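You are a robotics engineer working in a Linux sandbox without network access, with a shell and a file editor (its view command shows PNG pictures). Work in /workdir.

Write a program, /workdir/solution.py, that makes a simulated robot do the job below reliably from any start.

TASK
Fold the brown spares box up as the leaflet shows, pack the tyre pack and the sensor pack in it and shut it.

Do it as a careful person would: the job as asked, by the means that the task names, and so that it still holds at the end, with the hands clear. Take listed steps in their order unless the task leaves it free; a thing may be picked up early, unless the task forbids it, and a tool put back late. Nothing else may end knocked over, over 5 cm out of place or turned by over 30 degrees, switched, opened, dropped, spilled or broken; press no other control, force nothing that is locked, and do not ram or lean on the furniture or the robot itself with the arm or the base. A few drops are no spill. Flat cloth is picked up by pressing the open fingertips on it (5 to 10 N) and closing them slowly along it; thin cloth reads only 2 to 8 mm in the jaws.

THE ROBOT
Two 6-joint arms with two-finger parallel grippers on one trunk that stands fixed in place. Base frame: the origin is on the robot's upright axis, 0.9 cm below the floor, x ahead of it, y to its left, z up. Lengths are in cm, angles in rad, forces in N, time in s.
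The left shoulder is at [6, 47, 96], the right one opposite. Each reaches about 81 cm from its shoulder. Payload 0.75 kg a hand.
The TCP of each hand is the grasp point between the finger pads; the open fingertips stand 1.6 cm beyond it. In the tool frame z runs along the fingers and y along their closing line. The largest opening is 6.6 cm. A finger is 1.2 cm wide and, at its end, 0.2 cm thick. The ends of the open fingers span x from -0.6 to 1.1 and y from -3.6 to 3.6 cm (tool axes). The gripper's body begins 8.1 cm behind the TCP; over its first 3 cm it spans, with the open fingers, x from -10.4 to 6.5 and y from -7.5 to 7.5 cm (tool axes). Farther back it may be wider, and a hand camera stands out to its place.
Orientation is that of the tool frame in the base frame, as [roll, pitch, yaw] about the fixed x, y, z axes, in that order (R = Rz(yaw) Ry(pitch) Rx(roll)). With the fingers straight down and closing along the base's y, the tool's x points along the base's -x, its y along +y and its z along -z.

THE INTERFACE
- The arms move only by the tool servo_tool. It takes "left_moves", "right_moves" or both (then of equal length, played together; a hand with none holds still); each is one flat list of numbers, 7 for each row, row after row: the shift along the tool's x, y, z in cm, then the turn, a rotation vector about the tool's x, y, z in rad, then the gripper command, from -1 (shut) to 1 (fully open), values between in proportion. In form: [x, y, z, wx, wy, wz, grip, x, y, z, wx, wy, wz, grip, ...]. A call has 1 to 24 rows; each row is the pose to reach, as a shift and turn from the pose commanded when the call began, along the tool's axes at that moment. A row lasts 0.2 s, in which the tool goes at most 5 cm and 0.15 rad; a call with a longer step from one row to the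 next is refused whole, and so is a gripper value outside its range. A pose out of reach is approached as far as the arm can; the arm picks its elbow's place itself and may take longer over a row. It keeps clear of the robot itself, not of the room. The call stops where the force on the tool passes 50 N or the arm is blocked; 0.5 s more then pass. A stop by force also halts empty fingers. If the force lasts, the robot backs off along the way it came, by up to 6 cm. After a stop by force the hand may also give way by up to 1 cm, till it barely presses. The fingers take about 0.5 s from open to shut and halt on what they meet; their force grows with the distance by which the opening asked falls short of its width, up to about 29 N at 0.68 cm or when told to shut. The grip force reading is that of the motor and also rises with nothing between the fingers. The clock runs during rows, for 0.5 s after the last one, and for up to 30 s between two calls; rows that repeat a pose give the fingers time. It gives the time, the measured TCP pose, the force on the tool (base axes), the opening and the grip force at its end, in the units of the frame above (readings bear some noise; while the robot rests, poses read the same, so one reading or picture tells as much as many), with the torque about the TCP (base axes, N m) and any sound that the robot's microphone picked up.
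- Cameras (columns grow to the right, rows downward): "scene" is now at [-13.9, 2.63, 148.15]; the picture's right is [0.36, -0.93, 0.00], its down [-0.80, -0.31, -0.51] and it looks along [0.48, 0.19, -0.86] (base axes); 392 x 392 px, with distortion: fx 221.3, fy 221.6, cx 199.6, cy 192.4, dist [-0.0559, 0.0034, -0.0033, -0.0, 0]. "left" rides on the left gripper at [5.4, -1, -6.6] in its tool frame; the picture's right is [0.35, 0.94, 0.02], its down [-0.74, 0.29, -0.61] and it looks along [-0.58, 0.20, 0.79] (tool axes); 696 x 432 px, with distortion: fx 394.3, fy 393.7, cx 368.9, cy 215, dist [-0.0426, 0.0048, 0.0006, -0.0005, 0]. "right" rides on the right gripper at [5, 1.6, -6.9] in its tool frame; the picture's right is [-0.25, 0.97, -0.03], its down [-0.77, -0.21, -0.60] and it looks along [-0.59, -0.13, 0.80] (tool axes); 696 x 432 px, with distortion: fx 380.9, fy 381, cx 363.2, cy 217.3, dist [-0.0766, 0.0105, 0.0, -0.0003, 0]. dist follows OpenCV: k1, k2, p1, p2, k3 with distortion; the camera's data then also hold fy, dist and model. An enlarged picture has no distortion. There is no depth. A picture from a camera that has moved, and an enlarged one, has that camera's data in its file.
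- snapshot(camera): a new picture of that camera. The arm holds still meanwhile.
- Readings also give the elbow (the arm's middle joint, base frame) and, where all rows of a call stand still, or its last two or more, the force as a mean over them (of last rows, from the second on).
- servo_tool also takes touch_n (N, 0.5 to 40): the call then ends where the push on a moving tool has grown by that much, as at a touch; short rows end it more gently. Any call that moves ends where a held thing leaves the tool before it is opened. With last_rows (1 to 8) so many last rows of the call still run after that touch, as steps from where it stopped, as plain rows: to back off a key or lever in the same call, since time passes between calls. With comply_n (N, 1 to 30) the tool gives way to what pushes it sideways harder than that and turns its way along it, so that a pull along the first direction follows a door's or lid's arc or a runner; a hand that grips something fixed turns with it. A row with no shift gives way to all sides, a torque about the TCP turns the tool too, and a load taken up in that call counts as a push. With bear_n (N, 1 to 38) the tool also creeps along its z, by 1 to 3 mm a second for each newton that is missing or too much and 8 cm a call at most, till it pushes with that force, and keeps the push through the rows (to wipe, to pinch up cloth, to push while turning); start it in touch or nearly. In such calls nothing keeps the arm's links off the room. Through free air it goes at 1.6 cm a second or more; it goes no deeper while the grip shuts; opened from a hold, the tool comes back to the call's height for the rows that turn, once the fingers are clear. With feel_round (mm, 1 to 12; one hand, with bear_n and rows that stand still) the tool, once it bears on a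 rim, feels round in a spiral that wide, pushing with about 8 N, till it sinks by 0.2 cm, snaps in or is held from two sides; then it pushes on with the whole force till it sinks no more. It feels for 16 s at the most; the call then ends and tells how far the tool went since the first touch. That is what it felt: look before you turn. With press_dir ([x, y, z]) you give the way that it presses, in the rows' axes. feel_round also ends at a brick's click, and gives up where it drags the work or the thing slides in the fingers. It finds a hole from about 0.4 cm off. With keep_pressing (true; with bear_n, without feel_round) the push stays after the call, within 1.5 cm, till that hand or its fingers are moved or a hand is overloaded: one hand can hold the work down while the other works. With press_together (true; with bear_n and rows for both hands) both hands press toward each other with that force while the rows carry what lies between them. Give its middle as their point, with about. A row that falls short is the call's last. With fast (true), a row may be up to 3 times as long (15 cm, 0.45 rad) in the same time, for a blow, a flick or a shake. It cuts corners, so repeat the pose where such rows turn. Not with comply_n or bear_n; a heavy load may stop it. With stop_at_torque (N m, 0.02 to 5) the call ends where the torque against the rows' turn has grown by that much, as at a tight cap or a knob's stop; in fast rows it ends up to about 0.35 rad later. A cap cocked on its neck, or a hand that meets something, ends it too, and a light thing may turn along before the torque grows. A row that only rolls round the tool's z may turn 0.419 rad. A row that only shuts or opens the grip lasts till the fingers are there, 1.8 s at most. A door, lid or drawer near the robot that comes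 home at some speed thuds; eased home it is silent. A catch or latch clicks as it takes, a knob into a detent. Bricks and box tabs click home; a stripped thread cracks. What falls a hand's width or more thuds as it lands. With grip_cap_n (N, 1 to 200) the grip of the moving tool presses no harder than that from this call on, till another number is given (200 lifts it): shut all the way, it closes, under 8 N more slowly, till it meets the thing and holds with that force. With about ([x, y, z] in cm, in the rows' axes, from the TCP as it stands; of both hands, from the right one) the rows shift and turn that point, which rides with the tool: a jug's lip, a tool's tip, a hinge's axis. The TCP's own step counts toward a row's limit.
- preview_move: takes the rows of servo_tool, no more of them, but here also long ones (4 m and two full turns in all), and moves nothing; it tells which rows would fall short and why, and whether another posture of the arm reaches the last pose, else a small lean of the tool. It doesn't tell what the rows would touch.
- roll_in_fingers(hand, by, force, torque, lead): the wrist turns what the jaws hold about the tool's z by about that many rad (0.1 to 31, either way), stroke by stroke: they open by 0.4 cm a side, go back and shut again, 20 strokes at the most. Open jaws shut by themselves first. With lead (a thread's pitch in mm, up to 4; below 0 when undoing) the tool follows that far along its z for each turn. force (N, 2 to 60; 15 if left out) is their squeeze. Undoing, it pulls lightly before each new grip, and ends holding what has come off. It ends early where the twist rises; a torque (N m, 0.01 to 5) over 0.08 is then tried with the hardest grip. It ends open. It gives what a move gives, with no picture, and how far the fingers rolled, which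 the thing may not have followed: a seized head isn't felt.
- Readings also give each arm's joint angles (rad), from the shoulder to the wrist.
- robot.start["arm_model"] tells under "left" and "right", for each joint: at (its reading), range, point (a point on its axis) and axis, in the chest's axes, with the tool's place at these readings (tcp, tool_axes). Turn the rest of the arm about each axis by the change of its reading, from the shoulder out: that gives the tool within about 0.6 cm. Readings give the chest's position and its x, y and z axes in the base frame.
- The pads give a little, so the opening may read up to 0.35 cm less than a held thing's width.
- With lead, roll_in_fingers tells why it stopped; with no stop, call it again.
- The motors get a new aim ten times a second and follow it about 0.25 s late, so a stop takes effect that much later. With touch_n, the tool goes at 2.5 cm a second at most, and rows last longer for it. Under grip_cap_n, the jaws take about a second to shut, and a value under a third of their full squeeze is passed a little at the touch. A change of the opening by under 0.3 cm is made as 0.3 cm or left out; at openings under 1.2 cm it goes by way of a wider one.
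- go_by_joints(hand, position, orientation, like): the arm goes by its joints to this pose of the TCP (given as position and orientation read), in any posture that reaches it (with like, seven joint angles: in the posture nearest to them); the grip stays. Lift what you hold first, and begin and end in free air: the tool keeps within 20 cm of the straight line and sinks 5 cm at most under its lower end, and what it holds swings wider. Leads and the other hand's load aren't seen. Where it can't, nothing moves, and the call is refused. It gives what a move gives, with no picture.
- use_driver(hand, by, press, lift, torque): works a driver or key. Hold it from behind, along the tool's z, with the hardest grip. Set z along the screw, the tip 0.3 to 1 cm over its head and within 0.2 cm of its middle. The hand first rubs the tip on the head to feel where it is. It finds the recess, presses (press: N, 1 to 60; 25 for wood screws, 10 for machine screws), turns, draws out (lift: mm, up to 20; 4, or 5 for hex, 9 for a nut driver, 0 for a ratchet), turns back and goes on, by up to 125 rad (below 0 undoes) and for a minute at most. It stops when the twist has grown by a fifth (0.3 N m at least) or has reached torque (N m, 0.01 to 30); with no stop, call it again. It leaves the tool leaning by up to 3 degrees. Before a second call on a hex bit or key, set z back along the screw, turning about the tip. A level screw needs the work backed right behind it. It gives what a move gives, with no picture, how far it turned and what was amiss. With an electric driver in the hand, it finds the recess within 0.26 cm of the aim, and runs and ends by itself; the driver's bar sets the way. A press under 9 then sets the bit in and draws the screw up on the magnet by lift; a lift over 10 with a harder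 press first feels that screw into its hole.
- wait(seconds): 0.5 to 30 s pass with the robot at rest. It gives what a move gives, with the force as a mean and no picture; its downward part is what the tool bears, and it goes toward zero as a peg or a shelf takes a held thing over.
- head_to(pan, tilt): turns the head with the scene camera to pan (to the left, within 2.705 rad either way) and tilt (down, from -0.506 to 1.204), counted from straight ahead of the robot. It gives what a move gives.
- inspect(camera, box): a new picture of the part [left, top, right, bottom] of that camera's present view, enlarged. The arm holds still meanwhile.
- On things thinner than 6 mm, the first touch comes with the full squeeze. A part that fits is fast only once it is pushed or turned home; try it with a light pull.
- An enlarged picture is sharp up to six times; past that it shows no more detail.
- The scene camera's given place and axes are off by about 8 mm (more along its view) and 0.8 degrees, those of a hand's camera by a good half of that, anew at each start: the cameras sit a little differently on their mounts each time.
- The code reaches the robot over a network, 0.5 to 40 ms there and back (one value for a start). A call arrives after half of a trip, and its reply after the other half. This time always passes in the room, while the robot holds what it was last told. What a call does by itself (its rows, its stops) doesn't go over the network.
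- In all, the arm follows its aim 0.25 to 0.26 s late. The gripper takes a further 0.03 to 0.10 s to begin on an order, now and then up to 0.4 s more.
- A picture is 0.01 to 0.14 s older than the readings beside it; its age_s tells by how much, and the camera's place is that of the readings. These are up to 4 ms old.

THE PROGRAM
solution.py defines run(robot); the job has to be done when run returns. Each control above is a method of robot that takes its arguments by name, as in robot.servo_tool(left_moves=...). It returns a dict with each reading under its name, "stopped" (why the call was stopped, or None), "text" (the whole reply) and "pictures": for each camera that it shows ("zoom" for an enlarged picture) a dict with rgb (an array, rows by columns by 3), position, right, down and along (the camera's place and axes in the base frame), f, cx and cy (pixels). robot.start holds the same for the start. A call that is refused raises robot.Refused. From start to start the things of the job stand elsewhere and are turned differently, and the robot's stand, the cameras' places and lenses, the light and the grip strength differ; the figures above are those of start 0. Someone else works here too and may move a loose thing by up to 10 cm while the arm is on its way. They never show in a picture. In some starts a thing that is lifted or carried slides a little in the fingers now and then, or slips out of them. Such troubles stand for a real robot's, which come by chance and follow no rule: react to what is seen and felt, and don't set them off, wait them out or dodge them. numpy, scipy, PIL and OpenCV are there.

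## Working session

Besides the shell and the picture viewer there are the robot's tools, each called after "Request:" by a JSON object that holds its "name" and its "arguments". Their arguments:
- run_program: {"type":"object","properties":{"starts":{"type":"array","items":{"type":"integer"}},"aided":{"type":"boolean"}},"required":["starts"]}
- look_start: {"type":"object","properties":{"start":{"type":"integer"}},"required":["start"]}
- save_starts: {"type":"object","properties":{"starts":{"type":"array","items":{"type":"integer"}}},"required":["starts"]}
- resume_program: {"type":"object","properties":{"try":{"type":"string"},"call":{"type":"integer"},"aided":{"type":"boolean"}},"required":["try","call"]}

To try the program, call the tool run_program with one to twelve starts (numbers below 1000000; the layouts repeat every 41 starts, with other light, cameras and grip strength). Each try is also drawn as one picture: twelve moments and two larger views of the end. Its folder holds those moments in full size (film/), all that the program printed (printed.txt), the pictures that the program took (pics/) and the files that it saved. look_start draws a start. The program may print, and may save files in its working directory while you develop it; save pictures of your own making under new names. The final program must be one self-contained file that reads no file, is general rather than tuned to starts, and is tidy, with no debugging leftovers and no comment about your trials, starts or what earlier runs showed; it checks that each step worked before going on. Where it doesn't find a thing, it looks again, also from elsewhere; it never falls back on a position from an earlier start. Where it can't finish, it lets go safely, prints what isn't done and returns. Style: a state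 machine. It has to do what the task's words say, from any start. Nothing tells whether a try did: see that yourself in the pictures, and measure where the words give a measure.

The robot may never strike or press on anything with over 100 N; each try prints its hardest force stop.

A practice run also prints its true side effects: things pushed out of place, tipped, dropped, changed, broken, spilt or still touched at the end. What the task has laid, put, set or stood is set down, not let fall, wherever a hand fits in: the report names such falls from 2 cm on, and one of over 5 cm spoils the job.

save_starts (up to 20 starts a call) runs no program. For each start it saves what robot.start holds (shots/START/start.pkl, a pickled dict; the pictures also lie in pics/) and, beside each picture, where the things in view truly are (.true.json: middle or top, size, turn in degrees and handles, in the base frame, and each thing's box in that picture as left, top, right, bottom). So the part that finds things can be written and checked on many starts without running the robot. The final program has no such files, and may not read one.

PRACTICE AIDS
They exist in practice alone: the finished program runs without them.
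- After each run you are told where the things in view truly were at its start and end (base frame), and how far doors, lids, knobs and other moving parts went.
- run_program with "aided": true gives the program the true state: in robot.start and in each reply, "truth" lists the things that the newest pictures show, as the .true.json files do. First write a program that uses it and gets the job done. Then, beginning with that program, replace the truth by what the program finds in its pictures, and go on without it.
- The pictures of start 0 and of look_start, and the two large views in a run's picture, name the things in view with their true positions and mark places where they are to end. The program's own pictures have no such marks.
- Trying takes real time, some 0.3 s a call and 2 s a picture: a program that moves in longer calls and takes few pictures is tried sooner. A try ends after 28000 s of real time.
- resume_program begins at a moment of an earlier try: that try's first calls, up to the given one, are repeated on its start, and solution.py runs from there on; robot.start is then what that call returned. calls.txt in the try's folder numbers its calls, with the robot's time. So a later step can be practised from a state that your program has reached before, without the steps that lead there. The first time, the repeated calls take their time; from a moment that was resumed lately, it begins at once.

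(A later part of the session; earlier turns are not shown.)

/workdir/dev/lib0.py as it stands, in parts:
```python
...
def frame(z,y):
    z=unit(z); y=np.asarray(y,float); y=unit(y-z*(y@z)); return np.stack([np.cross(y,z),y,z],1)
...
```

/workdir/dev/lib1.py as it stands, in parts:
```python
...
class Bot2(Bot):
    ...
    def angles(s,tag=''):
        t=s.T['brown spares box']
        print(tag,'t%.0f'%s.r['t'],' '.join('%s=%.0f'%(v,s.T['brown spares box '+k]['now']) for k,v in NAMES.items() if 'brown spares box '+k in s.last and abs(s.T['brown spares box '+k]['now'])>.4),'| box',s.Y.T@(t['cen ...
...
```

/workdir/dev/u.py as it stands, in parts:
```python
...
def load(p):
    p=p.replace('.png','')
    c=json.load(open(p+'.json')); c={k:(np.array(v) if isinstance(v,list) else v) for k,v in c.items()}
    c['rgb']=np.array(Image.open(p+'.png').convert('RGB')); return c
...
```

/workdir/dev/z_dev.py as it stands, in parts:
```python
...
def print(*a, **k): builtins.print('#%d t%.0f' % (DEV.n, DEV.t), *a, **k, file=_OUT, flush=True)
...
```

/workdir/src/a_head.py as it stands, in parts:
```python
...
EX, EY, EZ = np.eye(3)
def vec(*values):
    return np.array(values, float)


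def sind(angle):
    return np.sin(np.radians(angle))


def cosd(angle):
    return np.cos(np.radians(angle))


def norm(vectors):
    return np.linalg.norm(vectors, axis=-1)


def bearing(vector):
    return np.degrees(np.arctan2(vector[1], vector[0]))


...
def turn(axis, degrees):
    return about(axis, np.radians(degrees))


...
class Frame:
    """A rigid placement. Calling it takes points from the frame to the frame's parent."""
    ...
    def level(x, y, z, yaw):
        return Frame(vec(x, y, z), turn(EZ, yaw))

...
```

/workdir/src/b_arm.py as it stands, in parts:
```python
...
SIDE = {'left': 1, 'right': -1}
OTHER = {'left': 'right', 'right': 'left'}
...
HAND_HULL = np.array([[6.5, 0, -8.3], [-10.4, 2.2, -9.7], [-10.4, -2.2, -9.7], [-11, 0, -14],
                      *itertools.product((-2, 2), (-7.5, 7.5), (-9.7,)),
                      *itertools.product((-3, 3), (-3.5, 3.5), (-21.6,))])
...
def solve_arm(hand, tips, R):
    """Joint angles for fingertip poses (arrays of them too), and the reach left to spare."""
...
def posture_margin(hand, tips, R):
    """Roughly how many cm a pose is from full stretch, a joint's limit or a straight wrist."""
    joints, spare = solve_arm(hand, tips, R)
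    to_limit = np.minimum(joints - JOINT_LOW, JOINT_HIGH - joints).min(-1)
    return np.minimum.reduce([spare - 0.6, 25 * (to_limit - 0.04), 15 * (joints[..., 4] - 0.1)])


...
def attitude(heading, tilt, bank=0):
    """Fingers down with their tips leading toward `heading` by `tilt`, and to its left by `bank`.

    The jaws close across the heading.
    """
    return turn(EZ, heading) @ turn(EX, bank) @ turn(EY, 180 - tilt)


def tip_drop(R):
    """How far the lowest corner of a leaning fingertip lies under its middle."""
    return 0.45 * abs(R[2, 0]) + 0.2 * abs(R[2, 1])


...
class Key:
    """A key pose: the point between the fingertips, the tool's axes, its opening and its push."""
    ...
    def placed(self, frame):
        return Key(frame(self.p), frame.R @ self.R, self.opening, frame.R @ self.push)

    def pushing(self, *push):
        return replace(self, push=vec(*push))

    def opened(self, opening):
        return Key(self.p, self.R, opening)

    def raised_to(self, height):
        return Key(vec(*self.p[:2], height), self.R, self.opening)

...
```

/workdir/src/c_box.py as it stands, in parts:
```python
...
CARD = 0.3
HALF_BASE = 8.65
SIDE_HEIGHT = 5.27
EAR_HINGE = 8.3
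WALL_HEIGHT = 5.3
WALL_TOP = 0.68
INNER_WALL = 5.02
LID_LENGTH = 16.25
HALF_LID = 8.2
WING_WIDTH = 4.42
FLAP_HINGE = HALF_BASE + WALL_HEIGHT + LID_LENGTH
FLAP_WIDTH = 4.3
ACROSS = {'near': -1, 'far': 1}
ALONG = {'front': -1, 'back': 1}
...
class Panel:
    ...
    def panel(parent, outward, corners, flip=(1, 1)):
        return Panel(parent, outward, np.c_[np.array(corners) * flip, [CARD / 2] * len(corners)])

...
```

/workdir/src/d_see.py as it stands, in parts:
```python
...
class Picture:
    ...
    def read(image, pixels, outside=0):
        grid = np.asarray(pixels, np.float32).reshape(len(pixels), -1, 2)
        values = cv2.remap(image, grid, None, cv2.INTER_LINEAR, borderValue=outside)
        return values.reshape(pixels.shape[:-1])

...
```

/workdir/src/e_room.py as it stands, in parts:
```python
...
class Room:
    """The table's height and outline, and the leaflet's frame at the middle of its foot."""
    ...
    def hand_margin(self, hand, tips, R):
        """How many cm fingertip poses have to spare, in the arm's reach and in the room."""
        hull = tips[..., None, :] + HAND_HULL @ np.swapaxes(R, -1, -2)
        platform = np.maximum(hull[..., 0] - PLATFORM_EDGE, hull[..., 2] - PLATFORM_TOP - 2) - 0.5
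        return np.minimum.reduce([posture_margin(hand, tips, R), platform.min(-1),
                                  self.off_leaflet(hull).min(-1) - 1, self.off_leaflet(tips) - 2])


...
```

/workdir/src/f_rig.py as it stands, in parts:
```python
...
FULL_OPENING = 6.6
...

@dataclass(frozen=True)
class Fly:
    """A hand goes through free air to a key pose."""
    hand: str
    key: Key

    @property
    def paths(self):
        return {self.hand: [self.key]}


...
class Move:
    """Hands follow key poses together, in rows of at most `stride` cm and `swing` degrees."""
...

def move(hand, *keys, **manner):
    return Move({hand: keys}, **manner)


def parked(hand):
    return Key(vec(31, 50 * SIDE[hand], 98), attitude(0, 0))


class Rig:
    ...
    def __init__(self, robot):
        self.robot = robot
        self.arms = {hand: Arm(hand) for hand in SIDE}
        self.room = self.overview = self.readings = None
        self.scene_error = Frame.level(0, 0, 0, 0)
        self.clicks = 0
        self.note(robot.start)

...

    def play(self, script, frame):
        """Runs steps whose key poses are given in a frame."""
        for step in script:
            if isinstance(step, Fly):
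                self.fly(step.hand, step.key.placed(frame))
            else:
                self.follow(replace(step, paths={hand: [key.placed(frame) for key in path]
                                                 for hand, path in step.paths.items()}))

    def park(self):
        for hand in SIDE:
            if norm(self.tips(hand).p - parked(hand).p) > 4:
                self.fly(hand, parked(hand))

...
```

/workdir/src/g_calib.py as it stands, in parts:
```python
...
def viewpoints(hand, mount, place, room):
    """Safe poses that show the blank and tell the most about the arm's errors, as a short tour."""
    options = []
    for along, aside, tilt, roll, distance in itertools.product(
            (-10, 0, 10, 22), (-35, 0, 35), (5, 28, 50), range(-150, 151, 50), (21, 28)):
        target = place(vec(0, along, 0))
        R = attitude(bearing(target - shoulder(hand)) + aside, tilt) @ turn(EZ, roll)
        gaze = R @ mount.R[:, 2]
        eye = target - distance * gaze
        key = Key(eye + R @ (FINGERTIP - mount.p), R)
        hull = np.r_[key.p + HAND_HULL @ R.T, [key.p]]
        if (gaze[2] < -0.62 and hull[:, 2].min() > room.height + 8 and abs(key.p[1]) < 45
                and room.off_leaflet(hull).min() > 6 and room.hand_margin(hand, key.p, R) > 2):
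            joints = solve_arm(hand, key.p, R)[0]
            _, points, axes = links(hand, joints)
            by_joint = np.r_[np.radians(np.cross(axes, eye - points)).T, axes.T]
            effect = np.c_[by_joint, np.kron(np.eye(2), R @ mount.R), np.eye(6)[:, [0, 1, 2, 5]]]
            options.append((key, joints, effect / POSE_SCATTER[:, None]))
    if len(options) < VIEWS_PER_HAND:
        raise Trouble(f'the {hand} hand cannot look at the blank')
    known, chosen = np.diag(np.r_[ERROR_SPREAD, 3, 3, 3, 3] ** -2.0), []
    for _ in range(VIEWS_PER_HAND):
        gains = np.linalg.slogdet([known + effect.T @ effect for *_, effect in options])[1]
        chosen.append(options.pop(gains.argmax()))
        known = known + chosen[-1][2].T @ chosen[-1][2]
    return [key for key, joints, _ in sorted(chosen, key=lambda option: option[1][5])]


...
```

```bash
cd /workdir/src && python3 - <<'EOF'
s=open('b_arm.py').read()
s=s.replace('''    return np.minimum.reduce([spare - 0.6, 25 * (to_limit - 0.04), 15 * (joints[..., 4] - 0.1)])''','''    return np.minimum.reduce([spare - 0.6, 25 * (to_limit - 0.04), 25 * (2.7 - joints[..., 2]),
                              15 * (joints[..., 4] - 0.1)])''')
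open('b_arm.py','w').write(s)
s=open('g_calib.py').read()
s=s.replace('''    for hand in SIDE:
        for key in viewpoints''','''    for hand in SIDE:
        rig.play([Fly(hand, parked(hand)), move(hand, parked(hand))], BASE)
        for key in viewpoints''').replace("abs(key.p[1]) < 45","key.p[0] > 24")
open('g_calib.py','w').write(s)
s=open('a_head.py').read()
s+='''BASE = Frame(np.zeros(3), np.eye(3))


'''
open('a_head.py','w').write(s)
s=open('f_rig.py').read()
s=s.replace("self.scene_error = Frame.level(0, 0, 0, 0)","self.scene_error = BASE")
s=s.replace('''def move(hand,''','''@dataclass(frozen=True)
class Check:
    """The job makes sure of something, by its method of this name, before the script goes on."""
    name: str
    paths: dict = field(default_factory=dict)


def move(hand,''')
s=s.replace('''    def play(self, script, frame):
        """Runs steps whose key poses are given in a frame."""
        for step in script:
            if isinstance(step, Fly):''','''    def play(self, script, frame, checker=None):
        """Runs steps whose key poses are given in a frame."""
        for step in script:
            if isinstance(step, Check):
                getattr(checker, step.name)()
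            elif isinstance(step, Fly):''')
open('f_rig.py','w').write(s)
EOF
cat > h_scripts.py <<'EOF'
# ---------------------------------------------------------------- the hand work, in the box frame

HOVER = 10.0
UNMOVED = Check('check_box_unmoved')


def finger(point, R, opening, toward, push=(0, 0, 0)):
    """The key pose that has the finger on the `toward` side of the jaws at this point."""
    return Key(vec(*point) - np.sign(R[:, 1] @ toward) * R[:, 1] * opening / 2, R, opening, vec(*push))


def frontward(angle):
    return vec(0, -cosd(angle), sind(angle))


def backward(angle):
    return vec(0, cosd(angle), sind(angle))


def come_down(hand, key):
    """To a key pose from above, the last bit slowly; its push begins once the hand is there."""
    return [Fly(hand, key.raised_to(HOVER)),
            move(hand, key.raised_to(key.p[2] + 1.3), stride=2, still_rows=0),
            move(hand, key.opened(key.opening), key, stride=0.6)]


def go_up(hand, key):
    return [move(hand, key.opened(key.opening), key.raised_to(HOVER), stride=2)]


def hold_key(hand, along, tilt, force, heading=80):
    """Shut fingers that press the card onto the table."""
    R = attitude(-heading * SIDE[hand], tilt)
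    return Key(vec(0, along, CARD + tip_drop(R)), R, push=-force * EZ)


def crease_script(hand, hold, hinge, R, width, now, top, dwell):
    """Folds a panel from the angle `now` over to `top`, while the other hand holds the box.

    The hinge's frame lies on the table under the crease, with x out along the flat panel. The pad
    of the outer finger lifts a flat panel by friction on its cut edge, then takes it lower down.
    """
    holder, outward, R = OTHER[hand], hinge.R[:, 0], hinge.R.T @ R

    def at(out, up, inward=0.0, lift=0.0):
        return finger((out, 0, up + tip_drop(R)), R, FULL_OPENING, EX, (-inward, 0, lift)).placed(hinge)

    def on_edge(angle, force=11):
        return at(width * cosd(angle), 0.1 + width * sind(angle),
                  force * cosd(angle), 2.5 - 0.6 * force * sind(angle))

    def on_face(angle, force):
        out, up = vec(cosd(angle), sind(angle)) * (width if angle < 90 else width - 1.35)
        return at(out + 0.15 * sind(angle), 0.25 + up - 0.15 * cosd(angle) - 1.35 * (angle < 90),
                  force * sind(angle), force * cosd(angle))

    script = come_down(holder, hold)
    if now < 17:
        script += [
            Fly(hand, at(width + 0.5, HOVER)), UNMOVED,
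            move(holder, hold.pushing(*(2 * outward - 23 * EZ))),
            move(hand, at(width + 0.5, 1), stride=2, still_rows=0),
            move(hand, at(width + 0.45, 0.05), at(width + 0.45, 0.05, 0, -4), stride=0.3),
            move(hand, *(at(width, 0.05, *push) for push in ((3, -4), (7, -5), (11, -3), (11, -3)))),
            move(hand, *map(on_edge, range(5, 56, 5))),
            move(hand, at(width, width), at(width + 1, 4), at(width + 0.7, 0.5), stride=1)]
    else:
        out = width * cosd(now) + 2
        script += [Fly(hand, at(out, HOVER)), UNMOVED,
                   move(hand, at(out, 8), at(out, 7), at(out, max(width * sind(now) - 1.3, 0.5)))]
    return script + [
        move(holder, hold.pushing(*(outward - 18 * EZ))),
        move(hand, *(on_face(angle, 3.5 + 3 * (angle > 130))
                     for angle in np.linspace(max(now, 20), top, 20)), dwell=dwell),
        move(hand, *(on_face(angle, 2) for angle in np.linspace(top, 85, 5)),
             at(3.5, 3.7), at(3.5, HOVER)),
        *go_up(holder, hold)]


def side_scripts(side, now=0, top=152, dwell=12):
    s = ACROSS[side]
    for hand, tilt, hold_tilt, lean in (('right', 33, 32, 5), ('right', 42, 32, 5),
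                                        ('left', 33, 32, 5), ('left', 42, 32, 5)):
        h = SIDE[hand]
        yield crease_script(hand, hold_key(OTHER[hand], -3 * h, hold_tilt, 20),
                            Frame.level(s * HALF_BASE, 4.5 * h, 0, 90 - 90 * s),
                            attitude(-90 * h, tilt, -lean * s * h), SIDE_HEIGHT, now, top, dwell)


def wing_scripts(side, now=0, top=158, dwell=8):
    s = ACROSS[side]
    for tilt, hold_tilt in ((30, 31), (22, 42)):
        yield crease_script('left', hold_key('right', 16, hold_tilt, 20),
                            Frame.level(s * HALF_LID, 24.5, 0, 90 - 90 * s),
                            attitude(-90, tilt, -5 * s), WING_WIDTH, now, top, dwell)


def flap_scripts(now=0, top=112, dwell=0.5):
    for hold_tilt in (32, 42):
        yield crease_script('left', hold_key('right', 16, hold_tilt, 20),
                            Frame.level(0, FLAP_HINGE, 0, 90), attitude(0, 0, -8),
                            FLAP_WIDTH, now, top, dwell)


def ear_scripts(side, end, side_angle=87, now=0, top=148, dwell=3):
    """Shut fingers swing an ear in, round the standing side's end."""
    s, e = ACROSS[side], ALONG[end]
    hand = 'left' if end == 'back' else 'right'
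    inward = vec(-s * sind(side_angle), 0, cosd(side_angle))
    hinge = vec(s * (HALF_BASE + 1.2 * cosd(side_angle)), e * EAR_HINGE, 0.15 + 1.2 * sind(side_angle))
    for tilt, hold_tilt, heading in ((35, 34, 90), (42, 34, 80), (35, 42, 90)):
        def at(angle, gap, force=0.0):
            behind = sind(angle) * e * EY - cosd(angle) * inward
            return Key(hinge + 4.7 * (cosd(angle) * e * EY + sind(angle) * inward) + gap * behind,
                       attitude(-heading * e, tilt), push=-force * behind)

        hold, first = hold_key(OTHER[hand], -2.8 * e, hold_tilt, 15), at(min(now, 75) - 18, 1.2)
        yield [*come_down(OTHER[hand], hold), Fly(hand, first.raised_to(HOVER)), UNMOVED,
               move(hand, first, still_rows=0),
               move(hand, *(at(angle, 0.45, 1.5) for angle in np.arange(min(now, 75) - 10, 91, 10)),
                    *(at(angle, 0.4, 1.5) for angle in np.linspace(100, top, 5)), dwell=dwell),
               move(hand, *(at(angle, 0.8) for angle in np.linspace(top - 10, 60, 6)),
                    at(60, 1).raised_to(HOVER)),
               *go_up(OTHER[hand], hold)]


def on_front(wall, top_crease, inner_crease, reach, gap=0.0):
    """A point on the inner wall, `gap` off its outer face, for these angles of the front's creases."""
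    inner = wall + top_crease + inner_crease
    return (vec(0, -HALF_BASE, CARD / 2) + WALL_HEIGHT * frontward(wall)
            + WALL_TOP * frontward(wall + top_crease) + reach * frontward(inner)
            + gap * frontward(inner - 90))


def on_front_wall(wall, reach, gap=0.0):
    return vec(0, -HALF_BASE, CARD / 2) + reach * frontward(wall) + gap * frontward(wall - 90)


def front_finger(point, push=(0, 0, 0), lean=8, opening=FULL_OPENING):
    """Jaws that close along v, with the finger nearer the front at this point."""
    return finger(point, attitude(0, 0, lean), opening, -EY, push)


def spanning(front, back, push=(0, 0, 0)):
    """Jaws that close along v, with a fingertip at each of two points."""
    span = vec(*back) - front
    return front_finger(front, push, bearing(span[1:]), norm(span))


def held_for_front(entry, moves):
    for tilt in (40, 44):
        hold = hold_key('left', 2.3, tilt, 22)
        yield [*come_down('left', hold), Fly('right', entry), UNMOVED, *moves, *go_up('left', hold)]


def meet_front_edge(along):
    return [move('right', front_finger((0, along - 0.5, 0.1)),
                 front_finger((0, along - 0.5, 0.1), (0, 0, -4)), stride=0.3),
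            move('right', *(front_finger((0, along, 0.1), (0, *push))
                            for push in ((3, -4), (6, -4), (9, -3), (9, -2))))]


def inner_wall_scripts(now=0, top=125):
    """Creases the inner wall, so that it stands up from the flat front wall."""
    lift = [move('right', front_finger((0, -20.3, 1.2)), stride=2, still_rows=0),
            *meet_front_edge(-19.7),
            move('right', *(front_finger(on_front(2, 0.4 * angle, 0.6 * angle, INNER_WALL),
                                         2 * EZ - 9 * frontward(0.8 * angle))
                            for angle in range(4, 71, 6)), front_finger((0, -17.5, 5.5)))]
    out = -20.3 if now < 35 else -18.5
    return held_for_front(front_finger((0, out, HOVER)), [
        *(lift if now < 20 else []),
        move('right', front_finger((0, out, 4)), front_finger((0, out, 1))),
        move('right', *(front_finger(on_front(3, angle, 0, 3.2, 0.2), 3 * frontward(angle + 90))
                        for angle in np.linspace(25, top, 12)), dwell=3),
        move('right', *map(front_finger, ((0, -13, 4.2), (0, -17.5, 3.8), (0, -17.5, HOVER))))])


def front_wall_scripts():
    """Lifts the front wall by its top edge, so that a gap stays under it."""
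    return held_for_front(front_finger((0, -18.5, HOVER)), [
        move('right', front_finger((0, -18.5, 1)), front_finger((0, -14.8, 0.8))),
        *meet_front_edge(-14.1),
        move('right', *(front_finger(on_front_wall(angle, 5.45), 2.5 * EZ - 9 * frontward(0.8 * angle))
                        for angle in range(5, 51, 5))),
        move('right', *map(front_finger, ((0, -14, 4.5), (0, -15.5, 4.5), (0, -15.5, 11))))])


def roll_scripts():
    """Stands the front wall up with one finger and rolls the inner wall over with the other."""
    def wedge(point, lean, push=(0, 0, 0)):
        return front_finger(point, push, lean, 0)

    def raising(angle, lean, opening, reach):
        return front_finger(on_front_wall(angle, reach, 0.25), 4 * frontward(angle + 90), lean, opening)

    def rolling(angle, along, push, reach=2.8):
        top_crease = min(0.9 * angle, 88)
        return spanning((0, along, 2.7), on_front(87, top_crease, angle - top_crease, reach, 0.2),
                        (0, *push))

    pinch = wedge((0, -8.3, 1.2), -3)
    keys = [rolling(75, -9.1, (3, -0.5)), rolling(103, -9.1, (2, -2)), rolling(50, -9.05, (4, 0)),
            rolling(75, -9.1, (3, -0.5)), rolling(90, -9.1, (3, -1.5)),
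            rolling(105, -9.1, (2, -2), 3), rolling(120, -9.2, (1.5, -2.5), 3.2),
            spanning((0, -9.2, 2.5), (0, -5.2, 2.7), (0, 1, -3)),
            spanning((0, -9.3, 1.6), (0, -5.9, 1.3), (0, 1, -4)),
            spanning((0, -9.2, 1.4), (0, -6.8, 1.2), (0, 0, -2)),
            spanning((0, -9.1, 1.3), (0, -7.6, 1.2)), pinch]
    return held_for_front(wedge((0, -20, HOVER), 42), [
        move('right', wedge((0, -19, 8), 42), wedge((0, -17, 2), 42)),
        move('right', wedge((0, -16, 0.9), 42), wedge((0, -13.8, 0.8), 42, (0, 1, 1))),
        move('right', *(wedge(on_front_wall(angle, 5.05 - 0.03 * angle), 39.5 + 0.22 * angle,
                              3 * frontward(angle + 90)) for angle in range(16, 67, 10))),
        move('right', *(raising(66, 54, opening, 3) for opening in range(1, 6))),
        move('right', raising(76, 54, 5, 2.8), raising(85, 52, 5, 2.6)),
        *(move('right', key) for key in keys),
        move('right', *map(pinch.opened, (0.7, 1, 1.3, 1.6, 2, 4, 4)),
             pinch.opened(4).raised_to(HOVER))])


def astride_front(height, opening, tilt=0):
    return Key(vec(0, -8.3, height), attitude(0, tilt), opening)


def lock_scripts(force=14):
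    """Pinches the rolled wall together, then slides down it to seat the tabs in their slots."""
    high, down = astride_front(2.6, 0), (0, 0, -force)
    yield [Fly('right', astride_front(HOVER, 5)), UNMOVED,
           move('right', astride_front(HOVER, 5), astride_front(1.2, 5)),
           move('right', *(astride_front(1.2, opening) for opening in (4, 3, 2, 1, 0)), still_rows=3),
           move('right', astride_front(1.2, 3), astride_front(2.6, 3)),
           move('right', high, still_rows=8, grip=4),
           move('right', high.pushing(*down), astride_front(1.5, 0).pushing(*down), stride=0.3, grip=4),
           move('right', high, astride_front(2.6, 3), still_rows=3, grip=4),
           move('right', astride_front(HOVER, 3), stride=2)]


def take_front(height, tilt=0):
    return [Fly('right', astride_front(HOVER, 3.5, tilt)), UNMOVED,
            move('right', astride_front(HOVER, 3.5, tilt), astride_front(height, 3.5, tilt)),
            move('right', astride_front(height, 0, tilt), still_rows=3), Check('check_wall_held')]


def leave_front(key):
    return [move('right', key, *[key.opened(3)] * 3, key.opened(3).raised_to(HOVER), stride=2)]


def held_by_front(moves):
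    hold = astride_front(2, 0)
    yield [*take_front(2), move('right', hold.pushing(0, 3, -10)), *moves, *leave_front(hold)]


def on_lid(wall, lid, reach, inside=0.0, across=0.0):
    """A point `reach` along the lid and `inside` off its middle, for the back wall's and lid's angles."""
    return (vec(across, HALF_BASE, CARD / 2) + WALL_HEIGHT * backward(wall)
            + reach * backward(wall + lid) + inside * backward(wall + lid + 90))


def from_behind(point, tilt, opening=0.0):
    return Key(vec(*point), attitude(-90, tilt), opening)


def lid_lift_scripts(top=48):
    """Lifts the lid by a wing, so that a gap stays under it."""
    for across in (-8.1, 8.1):
        def at(angle, opening, back=0.0, force=0.0):
            R = attitude(-90, 44 - angle)
            return Key(on_lid(angle, 0, 10, 1.8, across) - back * R[:, 2], R, opening,
                       force * (backward(angle) + backward(angle + 90)))

        yield from held_by_front([
            Fly('left', at(0, 4, 10)), move('left', at(0, 4, 10), at(0, 4)),
            move('left', at(0, 0), still_rows=3),
            move('left', *(at(angle, 0, 0, 1) for angle in np.linspace(6, top, 8)), stride=2, dwell=3),
            move('left', *(at(angle, 0) for angle in np.linspace(top - 6, 20, 4)), stride=2),
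            move('left', *[at(20, 2.5)] * 3, at(20, 2.5, 9))])


def back_wall_scripts(dwell=10):
    """Reaches under the lid and stands it and the back wall upright, to crease the back wall."""
    def under(wall, reach, tilt, lid=0):
        return from_behind(on_lid(wall, lid, reach, -0.4), tilt)

    way_up = ((9, 12, 54), (16, 10, 64), (24, 8, 75), (34, 7, 85), (46, 6, 88), (56, 6, 88),
              (66, 6, 85), (76, 6, 80), (86, 6, 80), (96, 6, 80), (90, 6, 80, 20))
    return held_by_front([
        Fly('left', from_behind((0, 38, 17), 40)),
        move('left', from_behind((0, 36, 8), 42), from_behind((0, 33, 1.2), 46),
             from_behind((0, 27, 1.2), 46), stride=2.5),
        move('left', *(under(*station) for station in way_up), stride=2, swing=7, dwell=dwell),
        move('left', under(90, 6, 84), under(76, 6, 84), under(62, 6, 88), under(48, 6, 88),
             from_behind((0, 23, 8.5), 85), from_behind((0, 31, 12), 70),
             from_behind((0, 33, 20), 45), stride=2, swing=7)])


def shut_scripts():
    """One hand brings the lid over; the other, astride the flap's crease, tucks the flap in."""
    def pushing_lid(wall, lid, tilt):
        return from_behind(on_lid(wall, lid, 7.1 + lid / 80, -0.35), tilt)

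    def on_top(lid):
        return on_lid(90, lid, 12.8, -0.15)

    def tucking(lid, flap, push=(0, 0, 0), above=0.0):
        on_flap = (on_lid(90, lid, LID_LENGTH) + 2.7 * backward(90 + lid + flap)
                   + 0.15 * backward(lid + flap))
        return spanning(on_flap + above * EZ, on_top(lid) + above * EZ, push)

    def from_front(along, height, tilt, opening, heading=90):
        return Key(vec(0, along, height), attitude(heading, tilt), opening)

    back_stop = from_behind((0, 9, 4.3), 65, 6)
    home = spanning((0, -10.2, 5.7), on_top(89.5), (0, 0, -3))
    yield [
        Fly('right', from_front(-14, HOVER, 45, 0)), Fly('left', from_behind((0, 34, 20), 45)), UNMOVED,
        move('right', from_front(-11, 4.3, 65, 6), from_front(-9, 4.3, 65, 6), stride=2.5, swing=7),
        move('left', from_behind((0, 32, 12), 70), from_behind((0, 23, 8.5), 85),
             *(pushing_lid(*station) for station in
               ((40, 0, 88), (55, 5, 88), (65, 8, 86), (75, 11, 84), (85, 14, 80))), stride=2, swing=7),
        move('left', *(pushing_lid(90, lid, np.interp(lid, (0, 50, 90), (80, 70, 46)))
                       for lid in (20, 30, 40, 50, 56, 62))),
        move('right', from_front(-13, 5, 60, 5.6), from_front(-14, 16, 25, 5.6, 60),
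             tucking(60, 55, above=3.5), stride=2.5, swing=7),
        move('right', tucking(60, 55), tucking(65, 55), tucking(69, 55, (0, 0, -1))),
        move('left', from_behind((0, 4, 11), 65), from_behind((0, 12, 10), 65, 5),
             from_behind((0, 11, 4.3), 65, 6), back_stop),
        Move({'right': [tucking(69, 70, (0, 1, -1)), tucking(69, 85, (0, 1, -1)),
                        tucking(69, 104, (0, 2.5, -1))], 'left': [back_stop.pushing(0, -2, 0)]}),
        *(move('right', tucking(lid, 103, (0, 2.5, -1))) for lid in (73, 76, 78.5)),
        move('right', spanning((0, -9.3, 6.6), on_top(79.5), (0, 0, -2)),
             spanning((0, -10, 6.3), on_top(85), (0, 0, -3)), home, dwell=5),
        move('left', from_behind((0, 13, 5), 65, 6), from_behind((0, 16, HOVER), 55, 6)),
        *go_up('right', home)]


EOF
cd /workdir; cat > /tmp/t.py <<'EOF'
import sys; sys.path.insert(0,'/workdir/dev')
from L import *
def margin(script,room,P,R):
    m=np.inf
    for h in SIDE:
        ks={tuple(np.r_[k.p/2,k.R[:,2]*6].round()):k for s in script for k in s.paths.get(h,())}.values()
        if ks: m=np.minimum(m,room.hand_margin(h,P[:,None]+np.einsum('nij,kj->nki',R,[k.p for k in ks]),R[:,None]@np.array([k.R for k in ks])).min(1))
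    return m
room=Room(74,np.array([[0,0]]),Frame.level(170,0,74,0))
xs=np.arange(28,50,2); ys=np.arange(16,-19,-3)
S={'nside':side_scripts('near'),'fside':side_scripts('far'),**{s[0]+e[0]+'ear':ear_scripts(s,e) for s in ACROSS for e in ALONG},'inner':inner_wall_scripts(),'fw':front_wall_scripts(),'roll':roll_scripts(),'lock':lock_scripts(),'nwing':wing_scripts('near'),'fwing':wing_scripts('far'),'flap':flap_scripts(),'lift':lid_lift_scripts(),'back':back_wall_scripts(),'shut':shut_scripts()}
S={k:list(v) for k,v in S.items()}
print('y     ',*['%5d'%y for y in ys])
for yaw in (-15,0,15):
  P=np.array([(x,y,74.) for y in ys for x in xs]); R=np.tile(turn(EZ,yaw),(len(P),1,1)); print('yaw',yaw)
  for n,v in S.items():
    m=np.max([margin(s,room,P,R) for s in v],0).reshape(len(ys),-1)>.5
    print('%-6s'%n,*['%2d-%2d'%(xs[r].min(),xs[r].max()) if r.any() else '  .  ' for r in m])
EOF
python3 /tmp/t.py
```

```text
y         16    13    10     7     4     1    -2    -5    -8   -11   -14   -17
yaw -15
nside  36-48 36-48 36-48 36-48 36-48 36-48 36-48 36-48 36-48 36-46 36-44 36-40
fside  28-40 28-42 28-44 28-46 28-48 28-48 28-48 28-48 28-44 28-42 28-38 28-34
nfear  42-48 42-48 42-48 42-48 42-48 42-48 42-48 42-48 42-46 42-44   .     .  
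nbear  34-44 34-48 34-48 34-48 34-48 36-48 36-48 34-48 34-48 34-48 34-48 34-46
ffear  28-44 28-48 28-48 28-48 28-48 28-48 28-48 28-48 28-46 28-44 28-40 28-36
fbear  30-44 30-46 30-46 30-44 34-44 36-42 36-42 32-40 30-38 30-36 30-34 30-30
inner  30-36 30-42 30-46 30-48 30-48 30-48 30-48 30-48 30-46 30-44 30-40 30-36
fw     30-38 30-42 30-46 30-48 30-48 30-48 30-48 30-48 30-46 30-44 30-40 30-36
roll     .     .   32-36 32-40 32-44 32-48 32-48 32-48 34-46 34-44 36-40 34-36
lock   28-28 28-34 28-40 28-44 28-48 28-48 28-48 28-48 28-48 28-48 28-48 28-48
nwing    .     .     .     .     .   30-34 30-40 30-44 30-46 30-48 30-48 30-48
fwing    .     .     .     .   28-28 28-34 28-40 28-40 28-38 28-36 28-34 28-34
flap     .     .     .     .   28-28 28-34 28-40 28-44 28-46 28-48 28-48 30-46
lift   28-28 28-34 28-40 28-44 28-48 28-48 28-48 28-48 28-48 28-48 28-48 28-48
back   28-28 28-34 28-40 28-44 28-46 28-46 28-46 28-46 28-44 28-44 28-42 28-40
shut     .     .     .     .   34-36 36-42 36-44 38-46 38-44 40-44 40-42   .  
yaw 0
nside  40-46 40-48 40-48 40-48 40-48 40-48 40-48 40-48 40-48 40-48 40-48 40-46
fside  28-38 28-44 28-46 28-46 28-44 28-44 28-44 28-46 28-46 28-46 28-42 28-38
nfear  38-48 38-48 38-48 38-48 38-48 38-48 38-48 38-48 38-48 38-48 38-44 38-40
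nbear  38-42 38-46 38-48 38-48 38-48 38-48 38-48 38-48 38-48 38-48 38-48 38-48
ffear  28-38 28-42 28-44 28-48 28-48 28-48 28-48 28-48 28-48 28-48 28-44 28-40
fbear  28-42 28-46 28-48 28-48 28-48 28-48 28-48 28-48 28-46 28-44 28-42 28-38
inner  28-34 28-40 28-42 28-46 28-48 28-48 28-48 28-48 28-48 28-48 28-44 28-40
fw     28-36 28-40 28-44 28-46 28-48 28-48 28-48 28-48 28-48 28-48 28-44 28-40
roll     .   28-28 28-34 28-40 28-44 28-46 28-48 28-48 28-48 28-48 28-44 28-40
lock     .   28-32 28-38 28-42 28-46 28-48 28-48 28-48 28-48 28-48 28-48 28-48
nwing    .     .     .     .     .     .   38-40 38-44 38-48 38-48 38-48 38-48
fwing    .     .     .     .   28-30 28-36 28-40 28-44 28-48 28-48 28-46 28-44
flap     .     .     .     .   28-30 28-36 28-40 28-44 28-48 28-48 28-48 28-48
lift     .   28-32 28-38 28-42 28-46 28-48 28-48 28-48 28-48 28-48 28-48 28-48
back     .     .   38-38 38-42 38-46 36-48 36-48 36-48 34-48 34-48 32-48 30-48
shut     .     .     .     .     .   36-40 36-44 36-46 34-48 34-48 32-48 32-44
yaw 15
nside  36-42 36-44 36-48 36-48 36-48 36-48 36-48 36-48 36-48 36-48 36-48 36-48
fside  28-36 28-40 28-42 28-46 28-48 28-48 28-48 28-46 28-44 28-42 28-42 28-40
nfear  34-46 34-48 34-48 34-48 34-48 36-48 36-48 34-48 34-48 34-48 34-48 34-44
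nbear    .   42-42 42-44 42-48 42-48 42-48 42-48 42-48 42-48 42-48 42-48 42-46
ffear  30-32 30-34 30-36 30-38 34-40 36-42 36-44 34-44 30-46 30-46 30-44 30-44
fbear  28-38 28-42 28-44 28-48 28-48 28-48 28-48 28-48 28-48 28-48 28-46 28-42
inner  30-30 30-36 30-40 32-42 32-46 34-48 38-48 40-48 38-48 36-48 30-48 30-42
fw     30-32 30-36 30-40 32-44 32-46 34-48 38-48 40-48 38-48 36-48 30-48 30-42
roll     .     .   30-32 32-38 32-42 34-44 38-48 40-48 38-48 36-48 30-48 30-42
lock     .   28-30 28-36 28-40 28-42 28-46 28-48 28-48 28-48 28-48 28-48 28-48
nwing    .     .     .     .     .     .     .   46-46 44-48 44-48 44-48 44-48
fwing    .     .     .     .   32-32 32-38 32-42 32-46 32-48 32-48 32-48 32-48
flap     .     .     .     .     .   34-38 34-42 34-46 34-48 34-48 34-48 34-48
lift     .   28-30 30-36 30-40 30-42 30-46 30-48 30-48 28-48 28-48 28-48 28-48
back     .     .     .     .     .     .   48-48 46-48 46-48 46-48 44-48 44-48
shut     .     .     .     .     .     .     .   46-46 46-48 46-48 44-48 44-48
```

```bash
cd /workdir/src && python3 - <<'EOF'
s=open('h_scripts.py').read()
a=s.index('def side_scripts'); b=s.index('def flap_scripts')
s=s[:a]+'''def side_scripts(side, now=0, top=152, dwell=12):
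    s = ACROSS[side]
    for twist, tilt, hand in itertools.product((0, 12, 24), (33, 42), ('right', 'left')):
        h = SIDE[hand]
        yield crease_script(hand, hold_key(OTHER[hand], -3 * h, 32, 20),
                            Frame.level(s * HALF_BASE, 4.5 * h, 0, 90 - 90 * s),
                            attitude(-h * (90 - s * twist), tilt, -s * h * (5 + twist / 4)),
                            SIDE_HEIGHT, now, top, dwell)


def wing_scripts(side, now=0, top=158, dwell=8):
    s = ACROSS[side]
    for twist, (tilt, hold_tilt) in itertools.product((0, 12, 24), ((30, 31), (22, 42))):
        yield crease_script('left', hold_key('right', 16, hold_tilt, 20),
                            Frame.level(s * HALF_LID, 24.5, 0, 90 - 90 * s),
                            attitude(-90 + s * twist, tilt, -s * (5 + twist / 4)),
                            WING_WIDTH, now, top, dwell)


'''+s[b:]
s=s.replace("for tilt, hold_tilt, heading in ((35, 34, 90), (42, 34, 80), (35, 42, 90)):","for twist, (tilt, hold_tilt) in itertools.product((0, 15, 30, 45), ((35, 34), (41, 41))):").replace("attitude(-heading * e, tilt), push=-force * behind)","attitude(-e * (90 - s * twist), tilt), push=-force * behind)")
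open('h_scripts.py','w').write(s)
EOF
cd /workdir; cat > /tmp/t2.py <<'EOF'
exec(open('/tmp/t.py').read().split("print('y ")[0])
for n,x,y,yaw in (('back',36,-8,15),('shut',36,-8,15),('shut',33,-8,0),('back',33,-8,0),('shut',36,-8,-15),('inner',36,-5,15),('nwing',36,-8,15),('nwing',34,-8,0),('nside',34,0,0),('nfear',33,0,0)):
    F=Frame.level(x,y,74,yaw); o=[]
    for sc in S[n]:
        w=[]
        for s in sc:
            for h,ks in s.paths.items():
                for k in ks:
                    K=k.placed(F); w.append((float(room.hand_margin(h,K.p,K.R)),float(posture_margin(h,K.p,K.R)),h,str(k.p),str(solve_arm(h,K.p,K.R)[0])))
        o.append(min(w))
    print(n,x,y,yaw,np.round([a[0] for a in o],1),max(o)[1:])
EOF
python3 /tmp/t2.py
```

```text
back 36 -8 15 [-3.1] (-3.13971689016057, 'left', '[ 0.   20.96  5.19]', '[ 0.65  0.71  2.43  2.48  1.31 -3.14]')
shut 36 -8 15 [-3.2] (-3.18615662686259, 'left', '[ 0.   18.37  7.85]', '[ 0.7   0.79  2.35  2.53  1.54 -3.14]')
shut 33 -8 0 [0.3] (0.2593092011096152, 'left', '[ 0.  23.   8.5]', '[ 0.37  0.74  2.26  1.93  1.43 -3.  ]')
back 33 -8 0 [0.3] (0.2593092011096152, 'left', '[ 0.  23.   8.5]', '[ 0.37  0.74  2.26  1.93  1.43 -3.  ]')
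shut 36 -8 -15 [-1.5] (-1.5051287918171776, 'right', '[  0.  -11.    4.3]', '[ 0.41  0.6   2.47  2.21  1.09 -3.07]')
inner 36 -5 15 [-0.3  0.3] (0.33020309565926825, 'left', '[0.   2.3  1.91]', '[ 1.    0.71  1.75  2.3   0.12 -2.4 ]')
nwing 36 -8 15 [-4.2 -3.4 -4.5 -3.7 -4.7 -4. ] (-0.8170697097182141, 'left', '[-9.33 24.5   0.52]', '[ 1.18  0.37  2.35 -0.79  0.05  0.64]')
nwing 34 -8 0 [-2.3 -2.4 -2.  -2.2 -1.7 -2. ] (4.52711310469656, 'left', '[-10.36  23.18   1.39]', '[ 0.83  0.38  2.38  1.6   0.4  -2.73]')
nside 34 0 0 [-3.6 -3.6 -3.5 -3.5 -2.6 -2.6 -2.8 -2.8 -2.5 -2.5 -2.  -2. ] (6.258031227601421, 'right', '[-11.66  -3.18   1.46]', '[ 0.99  0.58  2.08  1.75  0.52 -2.7 ]')
nfear 33 0 0 [-3.5 -4.  -1.9 -1.7 -1.  -0.6  1.   1.6] (11.301370639042206, 'right', '[-11.3  -12.4    1.21]', '[ 0.77  0.57  2.07  1.06  0.85 -2.46]')
```

```bash
cd /workdir; cp runs/055*/plat.pkl dev/; cat > /tmp/t3.py <<'EOF'
import sys; sys.path.insert(0,'/workdir/dev')
from L import *
D=[d for d in pickle.load(open('dev/plat.pkl','rb')) if d[3] and d[0]=='right']
for h,R,z,x in D:
    hull=vec(x+.25,0,z)+HAND_HULL@R.T; i=hull[:8,0].argmin()
    if z<77: print(z,x,hull[i],i,end=' | ')
    else: print(hull[i])
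EOF
python3 /tmp/t3.py
```

```text
73 25.5 [17.47 -3.61 81.54] 5 | 74.5 25.5 [17.47 -3.61 83.04] 5 | 76 25.5 [17.47 -3.61 84.54] 5 | [15.47 -3.61 87.54]
73 24.0 [17.8  -6.96 81.02] 7 | 74.5 23.5 [17.3  -6.96 82.52] 7 | 76 23.0 [16.8  -6.96 84.02] 7 | [16.3  -6.96 87.02]
73 25.0 [17.75 -1.44 82.8 ] 5 | 74.5 25.0 [17.75 -1.44 84.3 ] 5 | 76 23.5 [16.25 -1.44 85.8 ] 5 | [15.75 -5.2  87.43]
73 25.0 [17.75 -5.   81.55] 5 | 74.5 25.0 [17.75 -5.   83.05] 5 | 76 25.0 [17.75 -5.   84.55] 5 | [16.25 -5.   87.55]
73 27.0 [17.82 -3.98 80.05] 7 | 74.5 27.0 [17.82 -3.98 81.55] 7 | 76 26.5 [17.32 -3.98 83.05] 7 | [15.82 -3.98 86.05]
73 23.0 [17.44 -5.95 82.22] 5 | 74.5 23.0 [17.44 -5.95 83.72] 5 | 76 22.5 [16.94 -5.95 85.22] 5 | [16.44 -5.95 88.22]
73 23.0 [16.75 -4.15 80.19] 0 | 74.5 23.0 [16.75 -4.15 81.69] 0 | 76 20.0 [13.75 -4.15 83.19] 0 | [13.75 -4.15 86.19]
[17.75 -9.49 81.84]
73 29.0 [18.77  2.61 79.15] 7 | 74.5 28.0 [17.77  2.61 80.65] 7 | 76 28.0 [17.77  2.61 82.15] 7 | [17.77  2.61 85.15]
```

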